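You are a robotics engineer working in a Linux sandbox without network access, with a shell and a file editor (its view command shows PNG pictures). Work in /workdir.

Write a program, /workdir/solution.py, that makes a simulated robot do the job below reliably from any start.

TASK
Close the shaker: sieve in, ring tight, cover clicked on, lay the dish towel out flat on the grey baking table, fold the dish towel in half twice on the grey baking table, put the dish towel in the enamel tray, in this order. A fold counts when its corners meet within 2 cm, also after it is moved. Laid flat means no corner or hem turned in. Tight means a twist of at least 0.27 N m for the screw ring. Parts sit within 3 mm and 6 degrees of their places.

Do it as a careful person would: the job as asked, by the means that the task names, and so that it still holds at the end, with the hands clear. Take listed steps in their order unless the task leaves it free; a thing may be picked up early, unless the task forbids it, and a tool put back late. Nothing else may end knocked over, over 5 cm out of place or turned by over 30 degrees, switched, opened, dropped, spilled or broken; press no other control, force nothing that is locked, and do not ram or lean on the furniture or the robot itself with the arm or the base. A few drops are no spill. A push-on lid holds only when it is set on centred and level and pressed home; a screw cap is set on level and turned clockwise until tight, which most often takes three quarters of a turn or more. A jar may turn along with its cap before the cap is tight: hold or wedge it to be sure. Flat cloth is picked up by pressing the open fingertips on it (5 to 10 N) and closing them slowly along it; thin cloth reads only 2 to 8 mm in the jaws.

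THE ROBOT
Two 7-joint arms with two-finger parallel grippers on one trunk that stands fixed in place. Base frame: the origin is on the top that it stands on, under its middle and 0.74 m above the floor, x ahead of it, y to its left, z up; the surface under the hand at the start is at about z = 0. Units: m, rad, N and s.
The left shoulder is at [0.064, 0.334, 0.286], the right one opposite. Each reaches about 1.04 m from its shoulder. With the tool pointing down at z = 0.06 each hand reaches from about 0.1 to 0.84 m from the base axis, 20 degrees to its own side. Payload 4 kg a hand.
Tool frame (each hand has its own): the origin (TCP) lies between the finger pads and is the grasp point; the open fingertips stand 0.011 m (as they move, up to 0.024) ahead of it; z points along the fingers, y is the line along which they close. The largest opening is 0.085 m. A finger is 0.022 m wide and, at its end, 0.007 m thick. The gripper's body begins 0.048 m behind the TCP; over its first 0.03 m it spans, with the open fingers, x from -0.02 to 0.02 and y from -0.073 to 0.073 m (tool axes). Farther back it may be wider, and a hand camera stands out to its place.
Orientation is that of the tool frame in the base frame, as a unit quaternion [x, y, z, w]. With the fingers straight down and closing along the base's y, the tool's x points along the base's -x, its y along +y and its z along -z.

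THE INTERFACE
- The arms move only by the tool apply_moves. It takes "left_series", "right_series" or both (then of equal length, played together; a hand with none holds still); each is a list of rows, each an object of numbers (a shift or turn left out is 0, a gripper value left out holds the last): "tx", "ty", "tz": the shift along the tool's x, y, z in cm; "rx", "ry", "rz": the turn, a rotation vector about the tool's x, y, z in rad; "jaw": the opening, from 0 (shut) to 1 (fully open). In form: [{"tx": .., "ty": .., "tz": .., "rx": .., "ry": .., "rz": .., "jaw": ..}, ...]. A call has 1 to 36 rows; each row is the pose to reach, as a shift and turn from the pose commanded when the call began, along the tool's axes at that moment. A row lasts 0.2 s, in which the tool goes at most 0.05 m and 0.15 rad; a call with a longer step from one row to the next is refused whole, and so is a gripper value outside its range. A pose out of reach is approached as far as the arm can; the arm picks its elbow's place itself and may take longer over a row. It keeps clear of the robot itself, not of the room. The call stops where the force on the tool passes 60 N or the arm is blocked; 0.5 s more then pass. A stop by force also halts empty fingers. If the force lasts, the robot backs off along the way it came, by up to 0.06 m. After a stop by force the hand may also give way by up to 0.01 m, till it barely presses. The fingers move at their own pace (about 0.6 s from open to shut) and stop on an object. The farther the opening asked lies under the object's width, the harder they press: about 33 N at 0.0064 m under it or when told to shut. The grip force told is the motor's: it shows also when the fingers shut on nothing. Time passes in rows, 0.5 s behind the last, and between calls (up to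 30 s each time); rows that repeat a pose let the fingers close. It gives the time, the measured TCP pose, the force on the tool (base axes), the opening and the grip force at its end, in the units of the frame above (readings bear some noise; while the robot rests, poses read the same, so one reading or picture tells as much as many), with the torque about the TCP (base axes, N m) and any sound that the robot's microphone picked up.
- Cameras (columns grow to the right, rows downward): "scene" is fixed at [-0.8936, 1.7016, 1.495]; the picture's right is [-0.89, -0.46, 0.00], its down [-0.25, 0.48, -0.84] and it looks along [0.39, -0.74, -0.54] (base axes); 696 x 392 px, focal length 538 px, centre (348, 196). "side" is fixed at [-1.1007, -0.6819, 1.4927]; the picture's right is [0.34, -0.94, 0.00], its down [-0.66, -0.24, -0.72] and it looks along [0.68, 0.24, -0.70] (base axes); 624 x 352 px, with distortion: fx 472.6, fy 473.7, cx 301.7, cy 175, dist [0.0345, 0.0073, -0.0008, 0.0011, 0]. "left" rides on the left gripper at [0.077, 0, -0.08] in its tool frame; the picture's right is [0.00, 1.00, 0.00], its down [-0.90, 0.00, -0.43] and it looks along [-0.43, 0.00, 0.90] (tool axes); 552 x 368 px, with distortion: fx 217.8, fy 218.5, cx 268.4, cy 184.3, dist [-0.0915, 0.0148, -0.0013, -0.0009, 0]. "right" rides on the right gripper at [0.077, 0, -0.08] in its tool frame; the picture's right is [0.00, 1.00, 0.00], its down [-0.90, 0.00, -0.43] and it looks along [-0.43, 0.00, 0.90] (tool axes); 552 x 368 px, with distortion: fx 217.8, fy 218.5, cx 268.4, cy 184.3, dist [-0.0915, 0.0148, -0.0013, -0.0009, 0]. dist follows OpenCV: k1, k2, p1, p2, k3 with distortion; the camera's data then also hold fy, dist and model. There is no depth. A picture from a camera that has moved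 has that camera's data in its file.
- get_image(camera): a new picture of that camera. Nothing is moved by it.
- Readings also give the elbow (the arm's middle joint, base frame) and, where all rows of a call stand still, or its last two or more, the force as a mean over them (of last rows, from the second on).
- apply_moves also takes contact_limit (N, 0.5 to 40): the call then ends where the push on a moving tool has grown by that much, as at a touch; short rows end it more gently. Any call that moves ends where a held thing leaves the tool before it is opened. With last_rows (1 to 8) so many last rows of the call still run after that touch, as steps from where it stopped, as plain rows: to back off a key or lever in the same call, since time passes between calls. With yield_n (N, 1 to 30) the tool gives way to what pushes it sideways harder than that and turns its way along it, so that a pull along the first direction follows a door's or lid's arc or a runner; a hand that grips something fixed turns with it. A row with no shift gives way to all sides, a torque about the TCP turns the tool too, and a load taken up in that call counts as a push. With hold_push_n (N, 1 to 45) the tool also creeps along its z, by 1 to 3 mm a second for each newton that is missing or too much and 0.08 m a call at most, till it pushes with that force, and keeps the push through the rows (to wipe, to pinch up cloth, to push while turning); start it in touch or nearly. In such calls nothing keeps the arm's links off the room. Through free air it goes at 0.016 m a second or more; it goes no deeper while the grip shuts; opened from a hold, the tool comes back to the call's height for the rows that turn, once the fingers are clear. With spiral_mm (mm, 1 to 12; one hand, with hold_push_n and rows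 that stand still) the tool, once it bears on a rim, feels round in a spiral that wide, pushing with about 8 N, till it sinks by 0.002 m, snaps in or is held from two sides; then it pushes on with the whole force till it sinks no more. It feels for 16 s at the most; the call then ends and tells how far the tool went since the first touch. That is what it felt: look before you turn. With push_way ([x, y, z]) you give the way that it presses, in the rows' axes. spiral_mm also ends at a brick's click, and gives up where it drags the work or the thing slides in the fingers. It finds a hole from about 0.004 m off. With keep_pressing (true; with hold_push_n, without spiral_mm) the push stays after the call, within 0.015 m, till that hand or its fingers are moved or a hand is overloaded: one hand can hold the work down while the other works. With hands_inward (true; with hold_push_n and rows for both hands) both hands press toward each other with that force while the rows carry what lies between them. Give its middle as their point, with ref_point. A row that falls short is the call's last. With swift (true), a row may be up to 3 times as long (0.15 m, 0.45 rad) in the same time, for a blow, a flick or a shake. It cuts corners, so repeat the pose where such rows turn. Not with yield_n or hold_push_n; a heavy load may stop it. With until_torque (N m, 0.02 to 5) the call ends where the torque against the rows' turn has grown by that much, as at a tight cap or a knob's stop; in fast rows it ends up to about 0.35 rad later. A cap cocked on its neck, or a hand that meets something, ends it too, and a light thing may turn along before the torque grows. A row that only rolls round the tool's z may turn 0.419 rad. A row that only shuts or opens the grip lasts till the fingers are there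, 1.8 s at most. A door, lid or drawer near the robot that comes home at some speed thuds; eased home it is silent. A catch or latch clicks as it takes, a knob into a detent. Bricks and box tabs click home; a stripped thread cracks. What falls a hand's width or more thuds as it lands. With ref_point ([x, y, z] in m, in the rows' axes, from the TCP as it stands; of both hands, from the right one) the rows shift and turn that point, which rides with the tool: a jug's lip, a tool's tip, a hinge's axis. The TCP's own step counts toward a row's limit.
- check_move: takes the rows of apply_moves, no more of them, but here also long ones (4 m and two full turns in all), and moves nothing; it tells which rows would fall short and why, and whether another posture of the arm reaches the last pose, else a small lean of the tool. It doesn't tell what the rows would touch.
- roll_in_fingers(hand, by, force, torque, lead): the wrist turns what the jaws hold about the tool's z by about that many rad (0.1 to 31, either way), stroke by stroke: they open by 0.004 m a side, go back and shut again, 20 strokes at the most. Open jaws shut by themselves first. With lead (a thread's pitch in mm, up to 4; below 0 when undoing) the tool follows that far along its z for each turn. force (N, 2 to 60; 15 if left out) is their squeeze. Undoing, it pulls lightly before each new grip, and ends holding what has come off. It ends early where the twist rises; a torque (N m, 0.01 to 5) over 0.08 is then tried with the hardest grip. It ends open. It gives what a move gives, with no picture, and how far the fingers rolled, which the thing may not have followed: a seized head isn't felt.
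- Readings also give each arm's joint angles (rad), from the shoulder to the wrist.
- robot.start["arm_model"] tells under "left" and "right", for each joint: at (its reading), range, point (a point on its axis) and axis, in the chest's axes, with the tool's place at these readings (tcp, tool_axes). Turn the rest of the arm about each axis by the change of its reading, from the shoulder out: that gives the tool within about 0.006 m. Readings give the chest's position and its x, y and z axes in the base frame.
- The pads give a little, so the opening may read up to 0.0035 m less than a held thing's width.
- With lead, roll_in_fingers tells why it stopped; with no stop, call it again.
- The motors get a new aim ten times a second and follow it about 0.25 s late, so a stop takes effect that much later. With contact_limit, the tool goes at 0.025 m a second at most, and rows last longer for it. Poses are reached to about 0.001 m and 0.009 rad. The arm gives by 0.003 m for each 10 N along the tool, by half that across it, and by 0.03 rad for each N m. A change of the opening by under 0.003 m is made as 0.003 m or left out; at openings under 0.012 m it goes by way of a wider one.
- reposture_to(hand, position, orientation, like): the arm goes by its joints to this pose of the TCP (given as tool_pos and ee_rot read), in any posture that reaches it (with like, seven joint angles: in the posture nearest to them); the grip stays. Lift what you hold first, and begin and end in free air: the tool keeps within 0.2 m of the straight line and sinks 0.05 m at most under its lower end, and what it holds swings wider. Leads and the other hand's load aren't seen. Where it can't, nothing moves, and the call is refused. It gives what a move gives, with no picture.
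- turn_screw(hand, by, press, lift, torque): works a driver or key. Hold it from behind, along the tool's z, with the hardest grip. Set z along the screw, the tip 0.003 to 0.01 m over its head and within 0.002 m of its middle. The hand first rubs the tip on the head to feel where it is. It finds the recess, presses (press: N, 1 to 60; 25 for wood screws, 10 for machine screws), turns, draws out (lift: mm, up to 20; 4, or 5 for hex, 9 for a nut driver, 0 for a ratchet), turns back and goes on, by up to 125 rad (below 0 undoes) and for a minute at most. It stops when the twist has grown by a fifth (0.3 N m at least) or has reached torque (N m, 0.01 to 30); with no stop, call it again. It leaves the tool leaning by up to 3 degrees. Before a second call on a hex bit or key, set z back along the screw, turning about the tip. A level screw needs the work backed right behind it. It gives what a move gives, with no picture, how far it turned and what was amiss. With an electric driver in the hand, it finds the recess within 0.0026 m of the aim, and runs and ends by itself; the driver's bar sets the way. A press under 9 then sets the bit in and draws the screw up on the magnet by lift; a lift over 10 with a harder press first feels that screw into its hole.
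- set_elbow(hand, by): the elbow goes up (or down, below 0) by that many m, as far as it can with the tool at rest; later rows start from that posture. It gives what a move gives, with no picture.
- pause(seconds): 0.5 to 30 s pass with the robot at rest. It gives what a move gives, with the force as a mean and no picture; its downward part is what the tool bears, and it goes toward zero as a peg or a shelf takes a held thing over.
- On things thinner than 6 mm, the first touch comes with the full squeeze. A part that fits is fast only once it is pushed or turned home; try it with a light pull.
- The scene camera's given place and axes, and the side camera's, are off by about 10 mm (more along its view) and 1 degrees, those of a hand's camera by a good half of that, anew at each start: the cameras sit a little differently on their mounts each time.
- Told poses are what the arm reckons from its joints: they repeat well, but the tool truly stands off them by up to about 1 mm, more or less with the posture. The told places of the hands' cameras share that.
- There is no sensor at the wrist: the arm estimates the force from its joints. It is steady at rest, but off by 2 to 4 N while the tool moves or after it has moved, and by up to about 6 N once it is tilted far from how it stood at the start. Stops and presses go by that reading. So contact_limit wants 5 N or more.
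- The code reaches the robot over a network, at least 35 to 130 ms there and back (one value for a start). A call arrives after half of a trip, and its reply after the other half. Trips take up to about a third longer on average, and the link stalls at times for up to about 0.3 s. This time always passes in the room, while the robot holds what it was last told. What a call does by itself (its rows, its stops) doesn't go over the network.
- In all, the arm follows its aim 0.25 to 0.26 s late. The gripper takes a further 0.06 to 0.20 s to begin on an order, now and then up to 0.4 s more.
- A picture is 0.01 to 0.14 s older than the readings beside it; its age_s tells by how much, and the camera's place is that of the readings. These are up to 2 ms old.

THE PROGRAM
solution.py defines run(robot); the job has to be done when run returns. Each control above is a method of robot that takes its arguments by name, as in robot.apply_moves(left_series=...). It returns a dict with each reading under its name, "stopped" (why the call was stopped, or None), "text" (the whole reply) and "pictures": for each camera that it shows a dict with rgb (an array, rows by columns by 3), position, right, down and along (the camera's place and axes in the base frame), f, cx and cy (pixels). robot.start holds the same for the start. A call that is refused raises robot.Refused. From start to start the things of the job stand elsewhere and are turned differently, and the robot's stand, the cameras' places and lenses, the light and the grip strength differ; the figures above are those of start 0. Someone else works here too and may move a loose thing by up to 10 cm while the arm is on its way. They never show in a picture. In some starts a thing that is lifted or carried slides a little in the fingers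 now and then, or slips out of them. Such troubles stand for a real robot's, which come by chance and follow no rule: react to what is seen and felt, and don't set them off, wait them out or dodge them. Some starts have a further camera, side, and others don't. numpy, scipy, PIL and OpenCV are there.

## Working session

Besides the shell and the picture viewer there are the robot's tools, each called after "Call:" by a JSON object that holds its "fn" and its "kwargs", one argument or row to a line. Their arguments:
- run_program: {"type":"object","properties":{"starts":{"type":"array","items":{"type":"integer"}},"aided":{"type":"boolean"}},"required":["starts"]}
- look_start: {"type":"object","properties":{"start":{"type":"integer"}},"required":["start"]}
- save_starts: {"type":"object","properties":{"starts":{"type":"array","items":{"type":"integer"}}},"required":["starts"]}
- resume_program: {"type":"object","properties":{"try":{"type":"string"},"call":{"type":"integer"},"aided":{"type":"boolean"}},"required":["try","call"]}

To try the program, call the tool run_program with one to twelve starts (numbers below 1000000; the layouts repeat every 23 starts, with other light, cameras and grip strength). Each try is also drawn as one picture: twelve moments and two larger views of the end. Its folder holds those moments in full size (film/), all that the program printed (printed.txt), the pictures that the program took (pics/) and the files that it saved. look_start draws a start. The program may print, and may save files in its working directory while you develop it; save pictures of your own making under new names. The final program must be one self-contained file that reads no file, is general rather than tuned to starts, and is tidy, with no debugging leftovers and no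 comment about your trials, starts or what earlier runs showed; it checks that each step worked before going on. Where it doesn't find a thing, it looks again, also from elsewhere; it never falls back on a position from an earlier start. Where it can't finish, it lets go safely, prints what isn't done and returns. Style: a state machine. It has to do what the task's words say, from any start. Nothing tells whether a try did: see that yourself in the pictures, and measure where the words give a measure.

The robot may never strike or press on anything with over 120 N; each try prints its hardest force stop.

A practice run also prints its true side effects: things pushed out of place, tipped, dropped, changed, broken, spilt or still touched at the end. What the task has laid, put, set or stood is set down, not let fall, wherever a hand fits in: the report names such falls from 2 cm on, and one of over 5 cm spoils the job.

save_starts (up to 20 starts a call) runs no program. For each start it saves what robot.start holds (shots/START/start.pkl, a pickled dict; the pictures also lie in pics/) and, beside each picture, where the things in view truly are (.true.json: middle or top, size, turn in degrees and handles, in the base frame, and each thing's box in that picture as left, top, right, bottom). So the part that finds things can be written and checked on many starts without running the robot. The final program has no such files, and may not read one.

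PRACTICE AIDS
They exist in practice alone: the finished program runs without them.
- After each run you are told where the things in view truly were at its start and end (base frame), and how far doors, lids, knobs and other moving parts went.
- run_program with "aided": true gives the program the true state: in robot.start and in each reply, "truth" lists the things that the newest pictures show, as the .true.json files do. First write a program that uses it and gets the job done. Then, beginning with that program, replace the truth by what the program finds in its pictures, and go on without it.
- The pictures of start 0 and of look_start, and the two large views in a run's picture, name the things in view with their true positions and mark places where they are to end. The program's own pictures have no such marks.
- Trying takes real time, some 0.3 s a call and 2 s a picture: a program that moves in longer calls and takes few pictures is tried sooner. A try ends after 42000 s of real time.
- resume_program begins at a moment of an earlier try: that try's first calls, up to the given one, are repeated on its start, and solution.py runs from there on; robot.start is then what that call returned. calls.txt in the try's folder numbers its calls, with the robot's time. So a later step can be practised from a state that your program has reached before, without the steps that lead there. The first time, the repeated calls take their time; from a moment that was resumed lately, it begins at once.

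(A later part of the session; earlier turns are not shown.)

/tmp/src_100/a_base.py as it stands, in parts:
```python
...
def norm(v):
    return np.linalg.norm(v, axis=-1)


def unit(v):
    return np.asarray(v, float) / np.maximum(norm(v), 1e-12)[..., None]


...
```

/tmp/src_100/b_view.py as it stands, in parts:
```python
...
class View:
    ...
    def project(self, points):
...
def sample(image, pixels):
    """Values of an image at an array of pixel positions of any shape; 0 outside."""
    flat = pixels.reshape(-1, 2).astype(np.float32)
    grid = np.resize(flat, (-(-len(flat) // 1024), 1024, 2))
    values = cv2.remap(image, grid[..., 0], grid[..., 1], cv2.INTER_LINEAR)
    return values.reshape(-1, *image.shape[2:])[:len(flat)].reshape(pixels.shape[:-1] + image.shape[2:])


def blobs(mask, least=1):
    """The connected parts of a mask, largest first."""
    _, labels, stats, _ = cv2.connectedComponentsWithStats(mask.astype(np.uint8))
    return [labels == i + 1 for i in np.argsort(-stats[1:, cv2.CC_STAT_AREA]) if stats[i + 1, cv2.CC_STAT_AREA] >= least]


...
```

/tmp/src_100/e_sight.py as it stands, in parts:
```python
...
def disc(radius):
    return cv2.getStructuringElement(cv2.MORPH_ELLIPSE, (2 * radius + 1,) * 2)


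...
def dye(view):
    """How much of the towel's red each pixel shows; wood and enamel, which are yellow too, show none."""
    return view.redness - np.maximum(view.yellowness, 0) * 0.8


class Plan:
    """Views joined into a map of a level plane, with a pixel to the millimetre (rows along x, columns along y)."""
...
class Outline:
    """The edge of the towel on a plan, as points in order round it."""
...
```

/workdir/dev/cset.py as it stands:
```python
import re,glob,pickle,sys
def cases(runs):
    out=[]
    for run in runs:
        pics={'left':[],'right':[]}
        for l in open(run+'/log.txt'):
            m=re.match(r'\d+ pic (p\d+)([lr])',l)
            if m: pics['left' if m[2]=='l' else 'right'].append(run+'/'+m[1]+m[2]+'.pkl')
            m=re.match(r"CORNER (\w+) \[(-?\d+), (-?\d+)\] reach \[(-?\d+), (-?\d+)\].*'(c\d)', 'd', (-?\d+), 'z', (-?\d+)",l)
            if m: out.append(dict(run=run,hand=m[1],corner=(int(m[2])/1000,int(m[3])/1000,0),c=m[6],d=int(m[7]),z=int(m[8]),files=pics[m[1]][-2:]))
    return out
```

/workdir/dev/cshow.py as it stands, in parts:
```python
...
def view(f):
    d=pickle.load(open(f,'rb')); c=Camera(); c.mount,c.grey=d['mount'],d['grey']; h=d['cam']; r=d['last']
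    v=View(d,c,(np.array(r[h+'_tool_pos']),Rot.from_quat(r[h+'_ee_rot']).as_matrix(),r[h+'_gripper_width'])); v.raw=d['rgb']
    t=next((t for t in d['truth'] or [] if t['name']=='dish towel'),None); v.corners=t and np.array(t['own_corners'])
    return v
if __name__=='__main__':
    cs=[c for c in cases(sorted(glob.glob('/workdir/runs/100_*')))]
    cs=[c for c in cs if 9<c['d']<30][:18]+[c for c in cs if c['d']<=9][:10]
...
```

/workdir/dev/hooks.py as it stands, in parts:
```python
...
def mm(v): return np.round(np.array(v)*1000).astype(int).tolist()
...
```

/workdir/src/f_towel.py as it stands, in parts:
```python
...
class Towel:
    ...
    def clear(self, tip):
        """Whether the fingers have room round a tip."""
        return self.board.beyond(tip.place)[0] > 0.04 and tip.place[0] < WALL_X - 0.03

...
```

View /workdir/v/m.png

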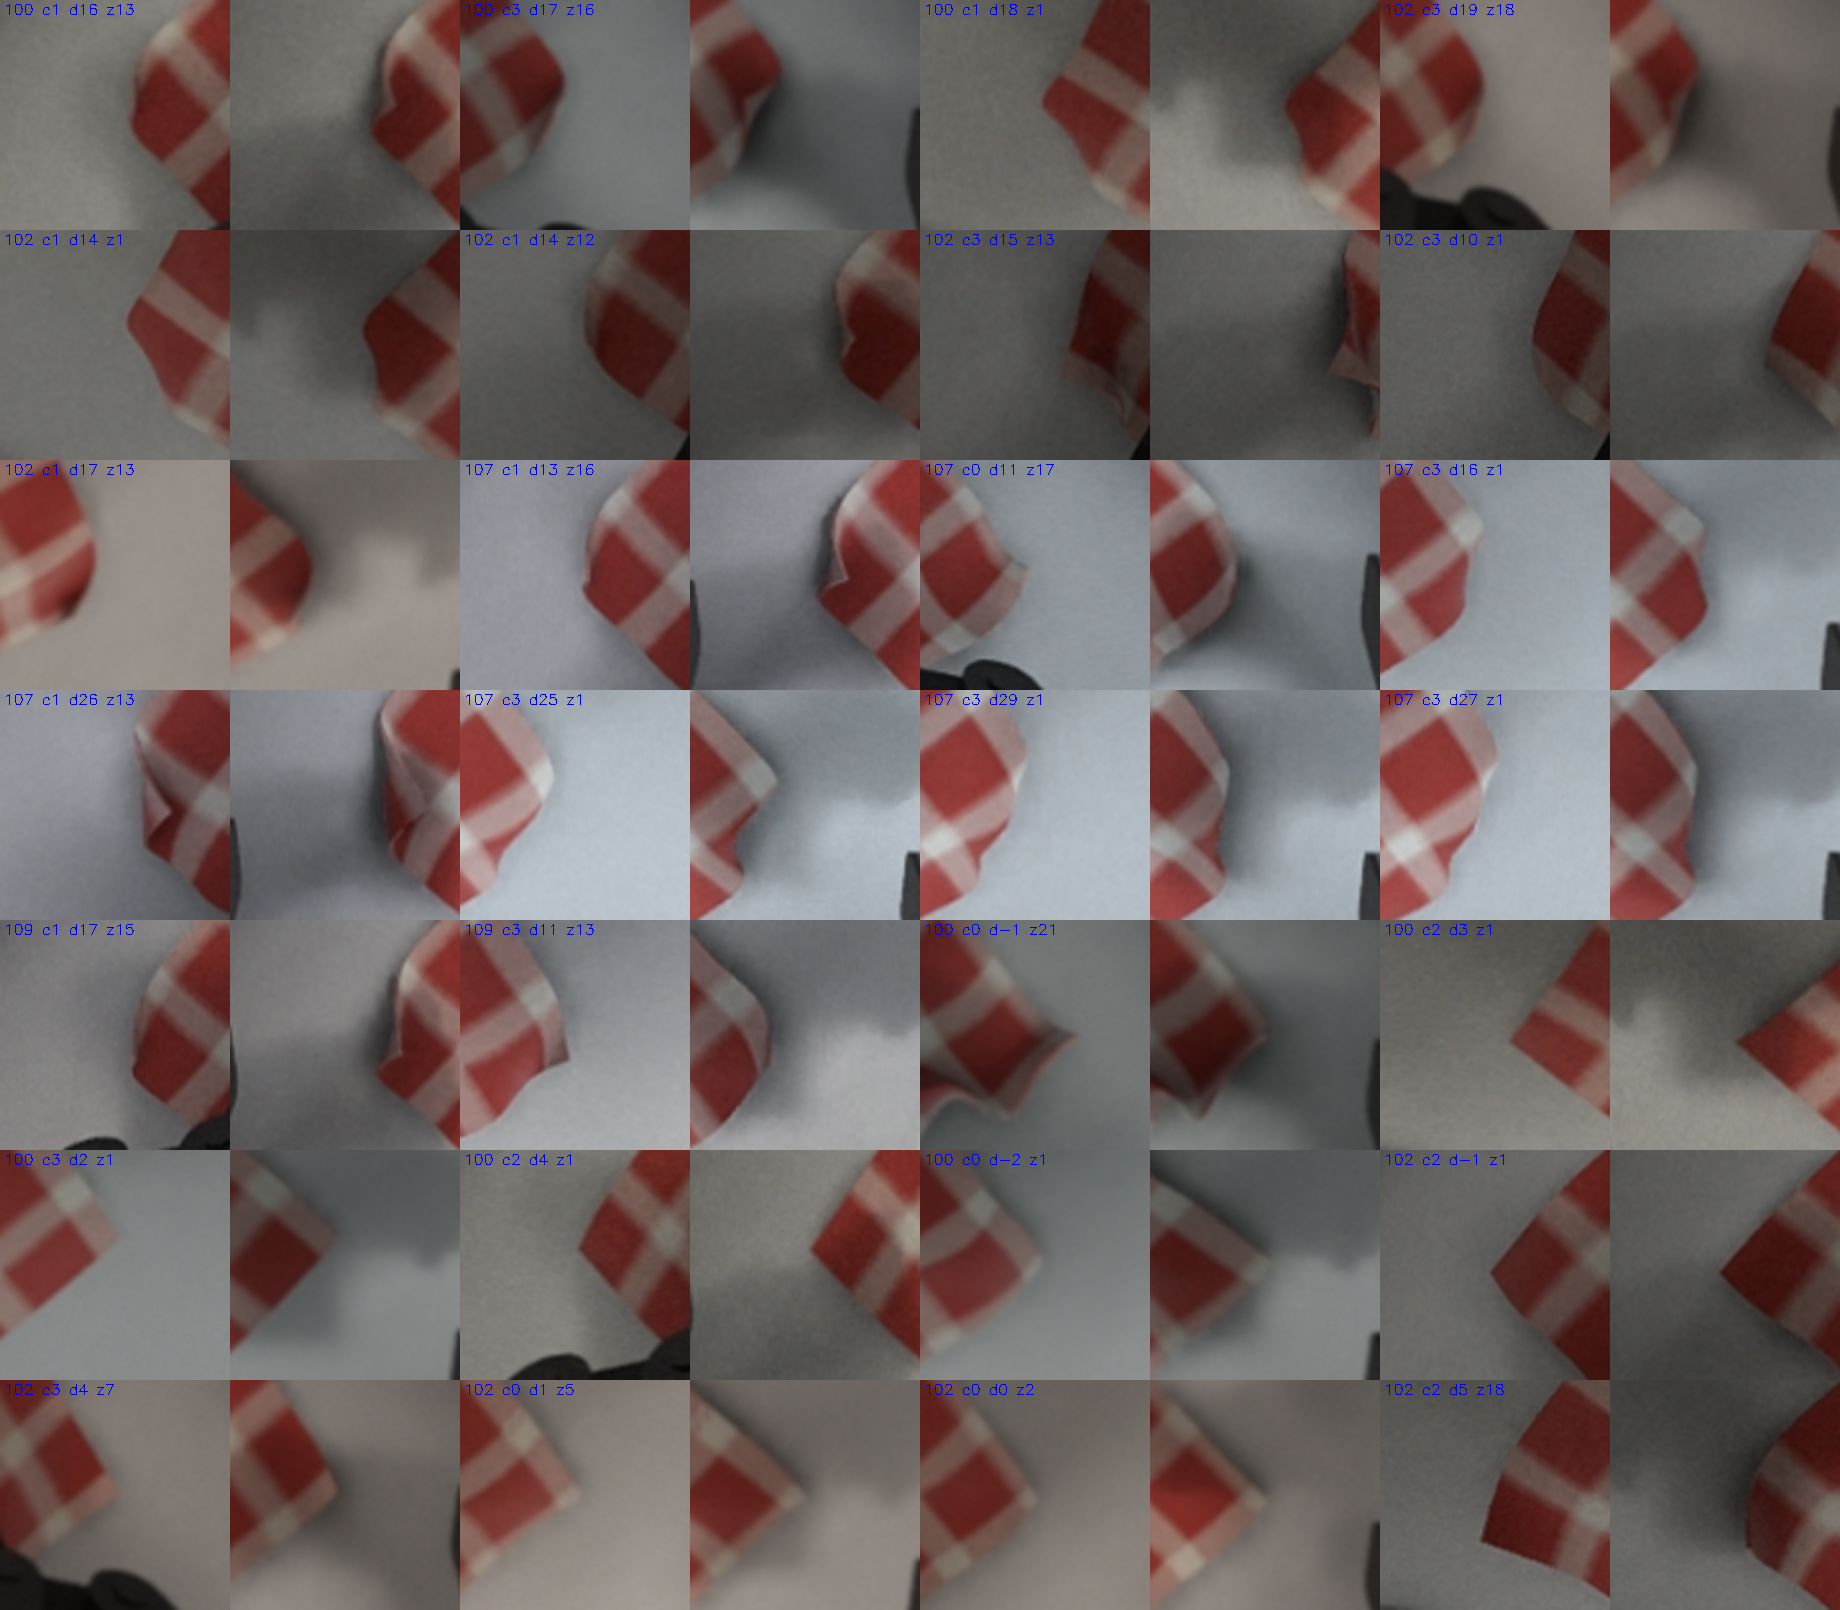

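```bash
cd /workdir; cat > dev/cfeat.py <<'E'
from cshow import *
cs=cases(sorted(glob.glob('/workdir/runs/100_*')+glob.glob('/workdir/runs/0[78]?_*')))
rows=[]
for c in cs:
    corner=np.array(c['corner']); vs=[view(f) for f in c['files']]
    out=unit((vs[1].tool[0]-vs[0].tool[0])*[1,1,0]); side=np.cross(Z,out); f=[]
    for v in vs:
        try: o=Outline(Plan([v],corner-out*0.04,(0.12,0.12),(),0.001))
        except Failed: f.append(None); continue
        off=o.points[o.true&(norm(o.points-corner)<0.09)]-corner
        if not len(off): f.append(None); continue
        a,b=off@out,off@side; reach=a.max()
        br=[np.ptp(b[a>reach-k]) for k in (0.004,0.008,0.012,0.016)]
        f.append((reach,br))
    if None in f: continue
    # true local lack: how far the true corner is from the diagonal's proper length
    k=int(c['c'][1]); C=vs[1].corners
    rows.append((c['d'],'%s %s d%3d z%3d reach %s  b1 %s  b2 %s  max %s'%(c['run'][-6:],c['c'],c['d'],c['z'],mm([f[0][0],f[1][0]]),mm(f[0][1]),mm(f[1][1]),mm(np.maximum(f[0][1],f[1][1])/2-[.004,.008,.012,.016]))))
for r in sorted(rows): print(r[1].replace(',',''))
E
cd dev; python3 cfeat.py
```

```text
art102 c2 d-14 z  6 reach [16 13]  b1 [8 16 23 31]  b2 [11 17 25 28]  max [1 1 0 0]
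art102 c0 d-13 z  7 reach [9 7]  b1 [15 21 29 34]  b2 [7 22 28 38]  max [3 3 2 3]
art120 c1 d-10 z  1 reach [2 3]  b1 [11 25 29 35]  b2 [18 23 27 33]  max [5 5 2 1]
art120 c0 d -5 z  1 reach [-5 0]  b1 [23 38 44 45]  b2 [11 31 37 43]  max [7 11 10 7]
art107 c3 d -4 z  1 reach [-5 2]  b1 [40 66 72 78]  b2 [13 17 35 63]  max [16 25 24 23]
art109 c0 d -4 z  1 reach [-2 -3]  b1 [17 25 31 32]  b2 [17 25 30 34]  max [4 5 4 1]
start4 c2 d -4 z  1 reach [4 4]  b1 [10 19 28 34]  b2 [11 21 29 35]  max [2 2 2 2]
start4 c2 d -3 z  1 reach [2 2]  b1 [11 21 29 37]  b2 [11 22 28 38]  max [2 3 2 3]
start4 c2 d -3 z  1 reach [2 2]  b1 [12 19 29 38]  b2 [11 21 28 37]  max [2 2 2 3]
start4 c3 d -3 z  2 reach [0 2]  b1 [11 21 29 35]  b2 [8 20 28 34]  max [2 3 2 2]
art100 c0 d -2 z  1 reach [-3 -3]  b1 [17 31 37 42]  b2 [10 21 34 40]  max [4 8 7 5]
art107 c0 d -2 z 10 reach [-1 -2]  b1 [6 12 15 20]  b2 [10 23 30 37]  max [1 3 3 2]
art120 c0 d -2 z  4 reach [-2 -2]  b1 [10 21 31 37]  b2 [20 26 33 38]  max [6 5 4 3]
start4 c3 d -2 z  1 reach [-1 0]  b1 [11 21 29 35]  b2 [10 20 28 34]  max [2 3 2 2]
start4 c3 d -2 z  4 reach [2 2]  b1 [8 18 26 31]  b2 [8 20 28 35]  max [0 2 2 2]
art100 c0 d -1 z 21 reach [14 -4]  b1 [4 10 19 30]  b2 [14 23 36 43]  max [3 3 6 6]
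art102 c2 d -1 z  1 reach [0 0]  b1 [10 20 26 33]  b2 [8 17 25 28]  max [1 2 1 0]
art107 c2 d -1 z  4 reach [0 0]  b1 [7 14 23 32]  b2 [10 18 26 36]  max [1 1 1 2]
start4 c0 d -1 z  1 reach [-2 -3]  b1 [14 23 31 36]  b2 [20 30 34 36]  max [6 7 5 2]
start4 c3 d -1 z  1 reach [-1 0]  b1 [11 23 30 35]  b2 [11 21 29 35]  max [2 3 3 2]
start4 c3 d -1 z  1 reach [-2 0]  b1 [13 23 29 37]  b2 [10 20 28 35]  max [2 3 2 2]
art102 c0 d  0 z  2 reach [-3 -4]  b1 [12 21 29 35]  b2 [20 29 37 42]  max [6 7 6 5]
art120 c2 d  0 z  4 reach [-2 -3]  b1 [7 16 23 29]  b2 [8 17 25 32]  max [0 0 0 0]
start4 c0 d  0 z  1 reach [-3 -3]  b1 [9 18 25 28]  b2 [10 24 30 31]  max [1 4 3 0]
start4 c0 d  0 z  1 reach [-3 -3]  b1 [9 25 30 30]  b2 [10 24 30 33]  max [1 5 3 0]
start4 c1 d  0 z 12 reach [4 1]  b1 [4 9 9 9]  b2 [10 21 28 36]  max [1 3 2 2]
start4 c1 d  0 z 14 reach [5 0]  b1 [3 6 10 12]  b2 [10 21 29 35]  max [1 3 2 2]
art102 c0 d  1 z  5 reach [-4 -4]  b1 [13 21 28 37]  b2 [8 21 28 35]  max [2 3 2 2]
art109 c2 d  1 z  1 reach [0 -3]  b1 [13 21 30 37]  b2 [10 19 26 34]  max [2 3 3 2]
art120 c3 d  1 z  1 reach [-5 -2]  b1 [23 28 32 36]  b2 [10 21 28 36]  max [7 6 4 2]
art120 c3 d  1 z  7 reach [-2 -3]  b1 [7 17 25 30]  b2 [10 23 30 36]  max [1 3 3 2]
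start4 c1 d  1 z 12 reach [0 -4]  b1 [5 8 8 8]  b2 [16 28 33 35]  max [4 6 4 1]
art100 c3 d  2 z  1 reach [-4 -3]  b1 [8 20 26 33]  b2 [10 20 28 33]  max [1 2 2 1]
art102 c2 d  2 z  7 reach [1 -3]  b1 [8 16 23 33]  b2 [11 18 25 38]  max [1 1 1 3]
art102 c2 d  2 z 10 reach [4 -2]  b1 [7 15 21 28]  b2 [10 17 28 38]  max [1 1 2 3]
art107 c0 d  2 z 11 reach [-10 -5]  b1 [5 11 16 19]  b2 [11 23 31 37]  max [2 3 4 2]
start4 c1 d  2 z  8 reach [0 -5]  b1 [4 8 11 14]  b2 [17 23 29 35]  max [4 3 2 2]
start4 c3 d  2 z  6 reach [1 -2]  b1 [7 17 23 30]  b2 [10 21 28 35]  max [1 3 2 1]
art100 c2 d  3 z  1 reach [-6 -5]  b1 [8 17 23 30]  b2 [8 16 22 28]  max [0 0 0 -1]
art100 c2 d  4 z  1 reach [-4 -3]  b1 [11 23 30 34]  b2 [10 20 30 37]  max [2 3 3 2]
art102 c2 d  4 z  9 reach [1 -4]  b1 [8 16 23 30]  b2 [12 21 28 40]  max [2 2 2 4]
art102 c3 d  4 z  7 reach [0 -3]  b1 [7 16 19 23]  b2 [10 20 28 33]  max [1 2 2 0]
art102 c2 d  5 z 18 reach [8 -5]  b1 [9 16 24 30]  b2 [23 36 44 51]  max [8 10 10 9]
art107 c2 d  5 z  8 reach [-2 -4]  b1 [7 15 22 28]  b2 [13 23 29 40]  max [2 3 2 4]
art102 c3 d  6 z  5 reach [-6 -6]  b1 [11 32 41 48]  b2 [13 19 36 46]  max [3 8 9 8]
art109 c3 d  7 z  2 reach [-6 -7]  b1 [11 35 58 66]  b2 [8 20 27 44]  max [2 10 17 17]
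art120 c2 d  8 z  1 reach [-10 -9]  b1 [8 17 23 31]  b2 [8 18 25 33]  max [0 1 0 0]
start4 c3 d  9 z 12 reach [0 -6]  b1 [10 24 29 36]  b2 [28 33 45 53]  max [10 9 10 11]
start4 c3 d  9 z 12 reach [0 -6]  b1 [11 24 29 36]  b2 [28 33 43 53]  max [10 8 10 11]
start4 c3 d  9 z 12 reach [0 -6]  b1 [11 24 29 36]  b2 [28 33 43 53]  max [10 8 10 11]
start4 c3 d  9 z 12 reach [0 -7]  b1 [11 24 29 35]  b2 [28 35 45 53]  max [10 9 11 11]
start4 c3 d  9 z 12 reach [0 -7]  b1 [11 24 30 37]  b2 [28 35 47 54]  max [10 9 11 11]
art102 c3 d 10 z  1 reach [-12 -11]  b1 [23 31 35 38]  b2 [13 23 34 43]  max [8 7 6 5]
art107 c0 d 11 z 17 reach [-5 -9]  b1 [10 17 19 23]  b2 [16 29 37 43]  max [4 6 6 6]
art109 c3 d 11 z 13 reach [0 -10]  b1 [8 18 26 38]  b2 [17 31 45 54]  max [4 8 10 11]
art107 c1 d 13 z 16 reach [-4 -5]  b1 [17 27 33 40]  b2 [10 28 35 44]  max [4 6 5 6]
art120 c3 d 13 z 13 reach [-7 -13]  b1 [8 21 38 42]  b2 [10 54 63 70]  max [1 19 19 19]
art102 c1 d 14 z  1 reach [-7 -5]  b1 [28 35 42 49]  b2 [24 34 40 48]  max [10 9 9 9]
art102 c1 d 14 z 12 reach [-7 -10]  b1 [18 35 39 45]  b2 [25 33 38 47]  max [8 10 7 8]
start4 c1 d 14 z 22 reach [1 -10]  b1 [5 10 11 11]  b2 [30 37 44 60]  max [11 10 10 14]
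start4 c1 d 14 z 22 reach [1 -13]  b1 [6 11 12 12]  b2 [30 40 50 58]  max [11 12 13 13]
art102 c3 d 15 z 13 reach [-7 -16]  b1 [8 17 28 37]  b2 [7 21 52 64]  max [0 3 14 16]
art120 c1 d 15 z 14 reach [-10 -11]  b1 [25 29 33 42]  b2 [11 27 33 45]  max [9 6 5 6]
art100 c1 d 16 z 13 reach [-7 -8]  b1 [28 33 36 41]  b2 [13 30 35 42]  max [10 9 6 5]
art107 c3 d 16 z  1 reach [-9 -6]  b1 [27 34 53 59]  b2 [23 31 53 59]  max [9 9 15 14]
art100 c3 d 17 z 16 reach [-7 -10]  b1 [27 32 35 40]  b2 [11 34 46 53]  max [9 9 11 11]
art102 c1 d 17 z 13 reach [-9 -10]  b1 [28 35 41 46]  b2 [23 35 40 47]  max [10 10 9 7]
art109 c1 d 17 z 15 reach [-9 -10]  b1 [16 18 27 31]  b2 [8 33 40 55]  max [4 9 8 12]
art100 c1 d 18 z  1 reach [-5 -6]  b1 [13 30 37 54]  b2 [16 32 37 44]  max [4 8 7 11]
art102 c3 d 19 z 18 reach [-7 -12]  b1 [19 24 28 30]  b2 [32 41 53 60]  max [12 13 15 14]
art107 c3 d 25 z  1 reach [-12 -15]  b1 [13 37 55 64]  b2 [28 57 64 72]  max [10 20 20 20]
art107 c1 d 26 z 13 reach [-9 -12]  b1 [33 37 49 52]  b2 [34 57 62 67]  max [13 20 19 17]
art107 c3 d 27 z  1 reach [-5 -10]  b1 [52 61 70 75]  b2 [57 69 76 81]  max [24 27 26 24]
art107 c3 d 29 z  1 reach [-8 -12]  b1 [36 58 66 73]  b2 [57 68 74 79]  max [24 26 25 24]
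start4 c1 d 29 z 20 reach [-20 -18]  b1 [30 34 37 37]  b2 [28 61 68 71]  max [11 22 22 19]
art100 c0 d 39 z  9 reach [-9 -54]  b1 [8 24 27 32]  b2 [6 25 32 34]  max [0 5 4 1]
art100 c0 d 68 z 14 reach [-72 -75]  b1 [15 25 28 28]  b2 [9 34 34 34]  max [3 9 5 1]
art100 c0 d 80 z 14 reach [-75 -77]  b1 [14 25 25 25]  b2 [2 33 33 33]  max [3 9 5 1]
```

```bash
cd /workdir; cat > dev/cfeat2.py <<'E'
from cshow import *
cs=cases(sorted(glob.glob('/workdir/runs/100_*')+glob.glob('/workdir/runs/07[59]_*')+glob.glob('/workdir/runs/088_*')))
rows=[];tiles=[]
def nose(v,corner,out):
    side=np.cross(Z,out); a,b=np.mgrid[-0.06:0.03:0.0005,-0.06:0.06:0.0005]
    px=v.project(corner+Z*0.001+a[...,None]*out+b[...,None]*side)
    seen=sample(v.clear((),3),px)>0.99
    red=sample(dye(v),px); warm=sample(v.redness+v.yellowness,px)
    core=cv2.dilate((red>0.4).astype(np.uint8),disc(24))>0
    table=np.median(warm[seen&~core])
    warm=warm-table
    m=(warm>np.maximum(0.1,0.4*cv2.dilate(warm,disc(3))))&core&seen
    m=cv2.morphologyEx(m.astype(np.uint8),cv2.MORPH_OPEN,disc(2))
    m=blobs(cv2.morphologyEx(m,cv2.MORPH_CLOSE,disc(10)))[0]
    A,B=a[m],b[m]; reach=A.max()
    br=[np.ptp(B[A>reach-k])/2-k for k in (0.004,0.007,0.01,0.014)]
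    near=A>reach-0.016
    wedge=((A+B)[near].max()+(A-B)[near].max())/2-reach
    im=(np.clip(sample(v.rgb,px)[...,::-1]*150,0,255)).astype(np.uint8); im[(m^(cv2.erode(m.astype(np.uint8),np.ones((3,3)))>0))]=(0,255,0)
    return reach,br,wedge,im[::-1][20:160,40:200]
for c in cs:
    corner=np.array(c['corner']); vs=[view(f) for f in c['files']]
    out=unit((vs[1].tool[0]-vs[0].tool[0])*[1,1,0])
    try: f=[nose(v,corner,out) for v in vs]
    except Exception as e: print('fail',c['d'],e); continue
    im=np.hstack([f[0][3],f[1][3]]).copy(); cv2.putText(im,'%s %s d%d z%d  w%d %d'%(c['run'][-3:],c['c'],c['d'],c['z'],mm(f[0][2]),mm(f[1][2])),(3,12),0,0.45,(255,0,0),1)
    rows.append((c['d'],'%s %s d%3d z%3d reach %s  b1 %s  b2 %s  wedge %s'%(c['run'][-6:],c['c'],c['d'],c['z'],mm([f[0][0],f[1][0]]),mm(f[0][1]),mm(f[1][1]),np.round([f[0][2]*1e3,f[1][2]*1e3],1)),im))
rows.sort(key=lambda r:r[:2])
for r in rows: print(r[1].replace(',',''))
tiles=[r[2] for r in rows if -11<r[0]<20]
while len(tiles)%6: tiles.append(tiles[0]*0)
cv2.imwrite('/workdir/v/m.png',np.vstack([np.hstack(tiles[i:i+6]) for i in range(0,len(tiles),6)]))
E
cd dev; python3 cfeat2.py
```

```text
fail 80 list index out of range
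fail 68 list index out of range
art102 c2 d-14 z  6 reach [16 13]  b1 [1 1 1 1]  b2 [1 1 1 2]  wedge [2.  2.8]
art102 c0 d-13 z  7 reach [12 10]  b1 [3 2 2 1]  b2 [2 2 1 2]  wedge [4.  3.2]
art120 c1 d-10 z  1 reach [5 7]  b1 [2 2 2 2]  b2 [1 1 1 1]  wedge [3.2 2.7]
art120 c0 d -5 z  1 reach [-1 1]  b1 [8 9 9 8]  b2 [7 7 7 7]  wedge [9.7 7.5]
art107 c3 d -4 z  1 reach [0 4]  b1 [1 15 22 21]  b2 [3 2 1 6]  wedge [22.3 14.8]
art109 c0 d -4 z  1 reach [0 -1]  b1 [5 4 4 4]  b2 [4 4 4 4]  wedge [5. 5.]
start4 c2 d -4 z  1 reach [5 5]  b1 [1 3 2 3]  b2 [2 3 3 3]  wedge [3.2 4. ]
start4 c2 d -3 z  1 reach [2 3]  b1 [3 4 4 4]  b2 [2 3 3 3]  wedge [5.3 4. ]
start4 c2 d -3 z  1 reach [2 3]  b1 [3 4 4 4]  b2 [2 3 3 4]  wedge [5. 4.]
start4 c3 d -3 z  2 reach [2 2]  b1 [2 3 3 3]  b2 [2 3 3 2]  wedge [3.8 4. ]
art100 c0 d -2 z  1 reach [-1 -1]  b1 [7 7 7 6]  b2 [4 5 4 4]  wedge [8.2 5.3]
art107 c0 d -2 z 10 reach [1 0]  b1 [5 5 3 1]  b2 [6 6 6 6]  wedge [5.  6.5]
art120 c0 d -2 z  4 reach [0 0]  b1 [5 5 6 7]  b2 [5 5 6 7]  wedge [8.  7.5]
start4 c3 d -2 z  4 reach [3 2]  b1 [1 1 1 1]  b2 [2 3 3 3]  wedge [1.8 4. ]
art100 c0 d -1 z 21 reach [13 1]  b1 [-1 -1 -1 1]  b2 [3 4 4 4]  wedge [4.5 6. ]
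art102 c2 d -1 z  1 reach [0 1]  b1 [2 2 2 3]  b2 [1 1 1 0]  wedge [3.  1.8]
art107 c2 d -1 z  4 reach [1 1]  b1 [1 0 0 0]  b2 [2 2 2 3]  wedge [2.  3.8]
start4 c0 d -1 z  1 reach [-1 -1]  b1 [7 7 7 7]  b2 [6 6 6 6]  wedge [8.  6.7]
start4 c3 d -1 z  1 reach [0 1]  b1 [3 4 4 3]  b2 [2 3 3 3]  wedge [4.2 4. ]
art102 c0 d  0 z  2 reach [-1 -2]  b1 [6 7 6 6]  b2 [5 6 6 6]  wedge [7.2 6.7]
art120 c2 d  0 z  4 reach [-1 -2]  b1 [0 0 0 -1]  b2 [1 1 1 1]  wedge [1.2 2. ]
start4 c0 d  0 z  1 reach [-2 -2]  b1 [2 4 4 4]  b2 [3 3 3 4]  wedge [5.3 5. ]
start4 c0 d  0 z  1 reach [-2 -2]  b1 [3 4 4 4]  b2 [2 3 3 4]  wedge [5.8 5.2]
start4 c1 d  0 z 12 reach [7 2]  b1 [0 -2 -3 -5]  b2 [2 3 3 3]  wedge [1.3 3.5]
start4 c1 d  0 z 14 reach [8 1]  b1 [0 -2 -4 -5]  b2 [2 3 3 4]  wedge [1. 4.]
art102 c0 d  1 z  5 reach [-2 -2]  b1 [3 3 3 3]  b2 [4 4 4 4]  wedge [4.3 5.3]
art109 c2 d  1 z  1 reach [1 -2]  b1 [3 3 4 4]  b2 [1 1 1 2]  wedge [4.  2.5]
art120 c3 d  1 z  1 reach [-3 -1]  b1 [6 7 6 5]  b2 [2 3 3 2]  wedge [8.  4.5]
art120 c3 d  1 z  7 reach [-1 -2]  b1 [1 1 1 0]  b2 [2 4 4 2]  wedge [1.8 5. ]
start4 c1 d  1 z 12 reach [5 0]  b1 [-1 -2 -3 -5]  b2 [1 2 2 3]  wedge [0.8 3.5]
art100 c3 d  2 z  1 reach [-3 -2]  b1 [1 2 3 2]  b2 [1 1 1 1]  wedge [3.8 2.7]
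art102 c2 d  2 z  7 reach [3 -2]  b1 [0 0 -1 0]  b2 [1 2 2 3]  wedge [2.2 4.5]
art102 c2 d  2 z 10 reach [6 -1]  b1 [-1 -1 -1 -1]  b2 [2 2 3 3]  wedge [2. 5.]
art107 c0 d  2 z 11 reach [-3 -2]  b1 [2 1 0 -2]  b2 [4 5 5 5]  wedge [4.5 6.5]
start4 c1 d  2 z  8 reach [2 -1]  b1 [0 -2 -3 -5]  b2 [2 2 3 3]  wedge [0.8 3.8]
start4 c3 d  2 z  6 reach [2 -1]  b1 [1 1 0 1]  b2 [2 3 4 2]  wedge [1.3 4. ]
art100 c2 d  3 z  1 reach [-5 -4]  b1 [1 0 0 0]  b2 [0 0 -1 -1]  wedge [1.5 1. ]
art100 c2 d  4 z  1 reach [-3 -3]  b1 [2 3 4 5]  b2 [1 2 3 4]  wedge [6. 5.]
art102 c2 d  4 z  9 reach [3 -3]  b1 [0 0 -1 0]  b2 [2 3 3 4]  wedge [2.5 6. ]
art102 c3 d  4 z  7 reach [1 -2]  b1 [2 1 1 0]  b2 [3 3 3 2]  wedge [1.5 4. ]
art102 c2 d  5 z 18 reach [9 -5]  b1 [0 0 0 0]  b2 [12 12 12 11]  wedge [ 4.2 12.8]
art107 c2 d  5 z  8 reach [-1 -3]  b1 [0 0 0 -1]  b2 [2 3 4 5]  wedge [0.8 6. ]
art102 c3 d  6 z  5 reach [-4 -5]  b1 [2 2 8 9]  b2 [3 2 2 8]  wedge [9.3 8.5]
art109 c3 d  7 z  2 reach [-5 -8]  b1 [2 8 16 18]  b2 [2 2 4 4]  wedge [18.5  6.5]
art120 c2 d  8 z  1 reach [-10 -9]  b1 [0 0 0 1]  b2 [1 1 0 1]  wedge [2.8 3. ]
start4 c3 d  9 z 12 reach [0 -6]  b1 [3 5 5 3]  b2 [11 10 11 12]  wedge [ 5.3 12.5]
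start4 c3 d  9 z 12 reach [1 -6]  b1 [3 4 4 3]  b2 [12 10 11 12]  wedge [ 4.8 12.5]
start4 c3 d  9 z 12 reach [1 -6]  b1 [3 4 5 3]  b2 [12 10 11 12]  wedge [ 5.  12.5]
art102 c3 d 10 z  1 reach [-12 -10]  b1 [8 9 8 9]  b2 [3 4 5 5]  wedge [11.3  6. ]
art107 c0 d 11 z 17 reach [-3 -8]  b1 [2 3 3 1]  b2 [9 10 10 8]  wedge [ 5.5 11.7]
art109 c3 d 11 z 13 reach [0 -9]  b1 [1 2 3 4]  b2 [8 8 8 11]  wedge [ 6.  12.5]
art107 c1 d 13 z 16 reach [-3 -3]  b1 [9 9 8 7]  b2 [3 10 10 10]  wedge [10.3 12. ]
art120 c3 d 13 z 13 reach [-6 -12]  b1 [1 1 4 11]  b2 [1 19 20 20]  wedge [12.5 21.2]
art102 c1 d 14 z  1 reach [-7 -5]  b1 [13 11 11 12]  b2 [14 12 11 12]  wedge [13.5 14. ]
art102 c1 d 14 z 12 reach [-5 -9]  b1 [8 9 8 8]  b2 [12 12 10 13]  wedge [10.5 13.3]
start4 c1 d 14 z 22 reach [2 -8]  b1 [2 1 -1 -3]  b2 [5 10 11 14]  wedge [ 3.  14.5]
start4 c1 d 14 z 22 reach [2 -8]  b1 [2 1 -1 -4]  b2 [6 10 11 14]  wedge [ 3.  14.2]
art102 c3 d 15 z 13 reach [-6 -16]  b1 [0 0 2 3]  b2 [0 1 16 17]  wedge [ 7.7 17.5]
art120 c1 d 15 z 14 reach [-8 -10]  b1 [8 8 8 8]  b2 [7 10 9 11]  wedge [10.  12.2]
art100 c1 d 16 z 13 reach [-6 -8]  b1 [10 10 8 7]  b2 [11 10 10 10]  wedge [10.5 11.5]
art107 c3 d 16 z  1 reach [-8 -5]  b1 [13 13 16 15]  b2 [13 13 15 15]  wedge [16.2 15.5]
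art100 c3 d 17 z 16 reach [-6 -9]  b1 [9 9 8 9]  b2 [4 8 11 12]  wedge [ 9.8 12.5]
art102 c1 d 17 z 13 reach [-6 -10]  b1 [9 10 10 8]  b2 [14 14 12 10]  wedge [11.8 15. ]
art109 c1 d 17 z 15 reach [-6 -9]  b1 [6 5 3 3]  b2 [2 9 10 12]  wedge [ 9.5 13.2]
art100 c1 d 18 z  1 reach [-4 -6]  b1 [3 10 9 11]  b2 [12 12 10 12]  wedge [12.2 13.3]
art102 c3 d 19 z 18 reach [-6 -10]  b1 [9 8 7 5]  b2 [12 13 15 14]  wedge [10.5 15.2]
art107 c3 d 25 z  1 reach [-12 -9]  b1 [9 11 17 18]  b2 [0 4 5 16]  wedge [18.3 16.5]
art107 c1 d 26 z 13 reach [-8 -11]  b1 [8 15 17 15]  b2 [20 21 21 21]  wedge [17.8 22.2]
art107 c3 d 27 z  1 reach [-4 -9]  b1 [23 24 24 23]  b2 [26 27 27 26]  wedge [24.5 27.7]
art107 c3 d 29 z  1 reach [-8 -12]  b1 [15 22 23 22]  b2 [25 26 26 25]  wedge [23. 27.]
start4 c1 d 29 z 20 reach [-16 -17]  b1 [4 10 10 7]  b2 [11 22 22 22]  wedge [13.  23.7]
art100 c0 d 39 z  9 reach [-8 -32]  b1 [7 7 6 4]  b2 [12 15 14 12]  wedge [ 7.3 20.5]
```

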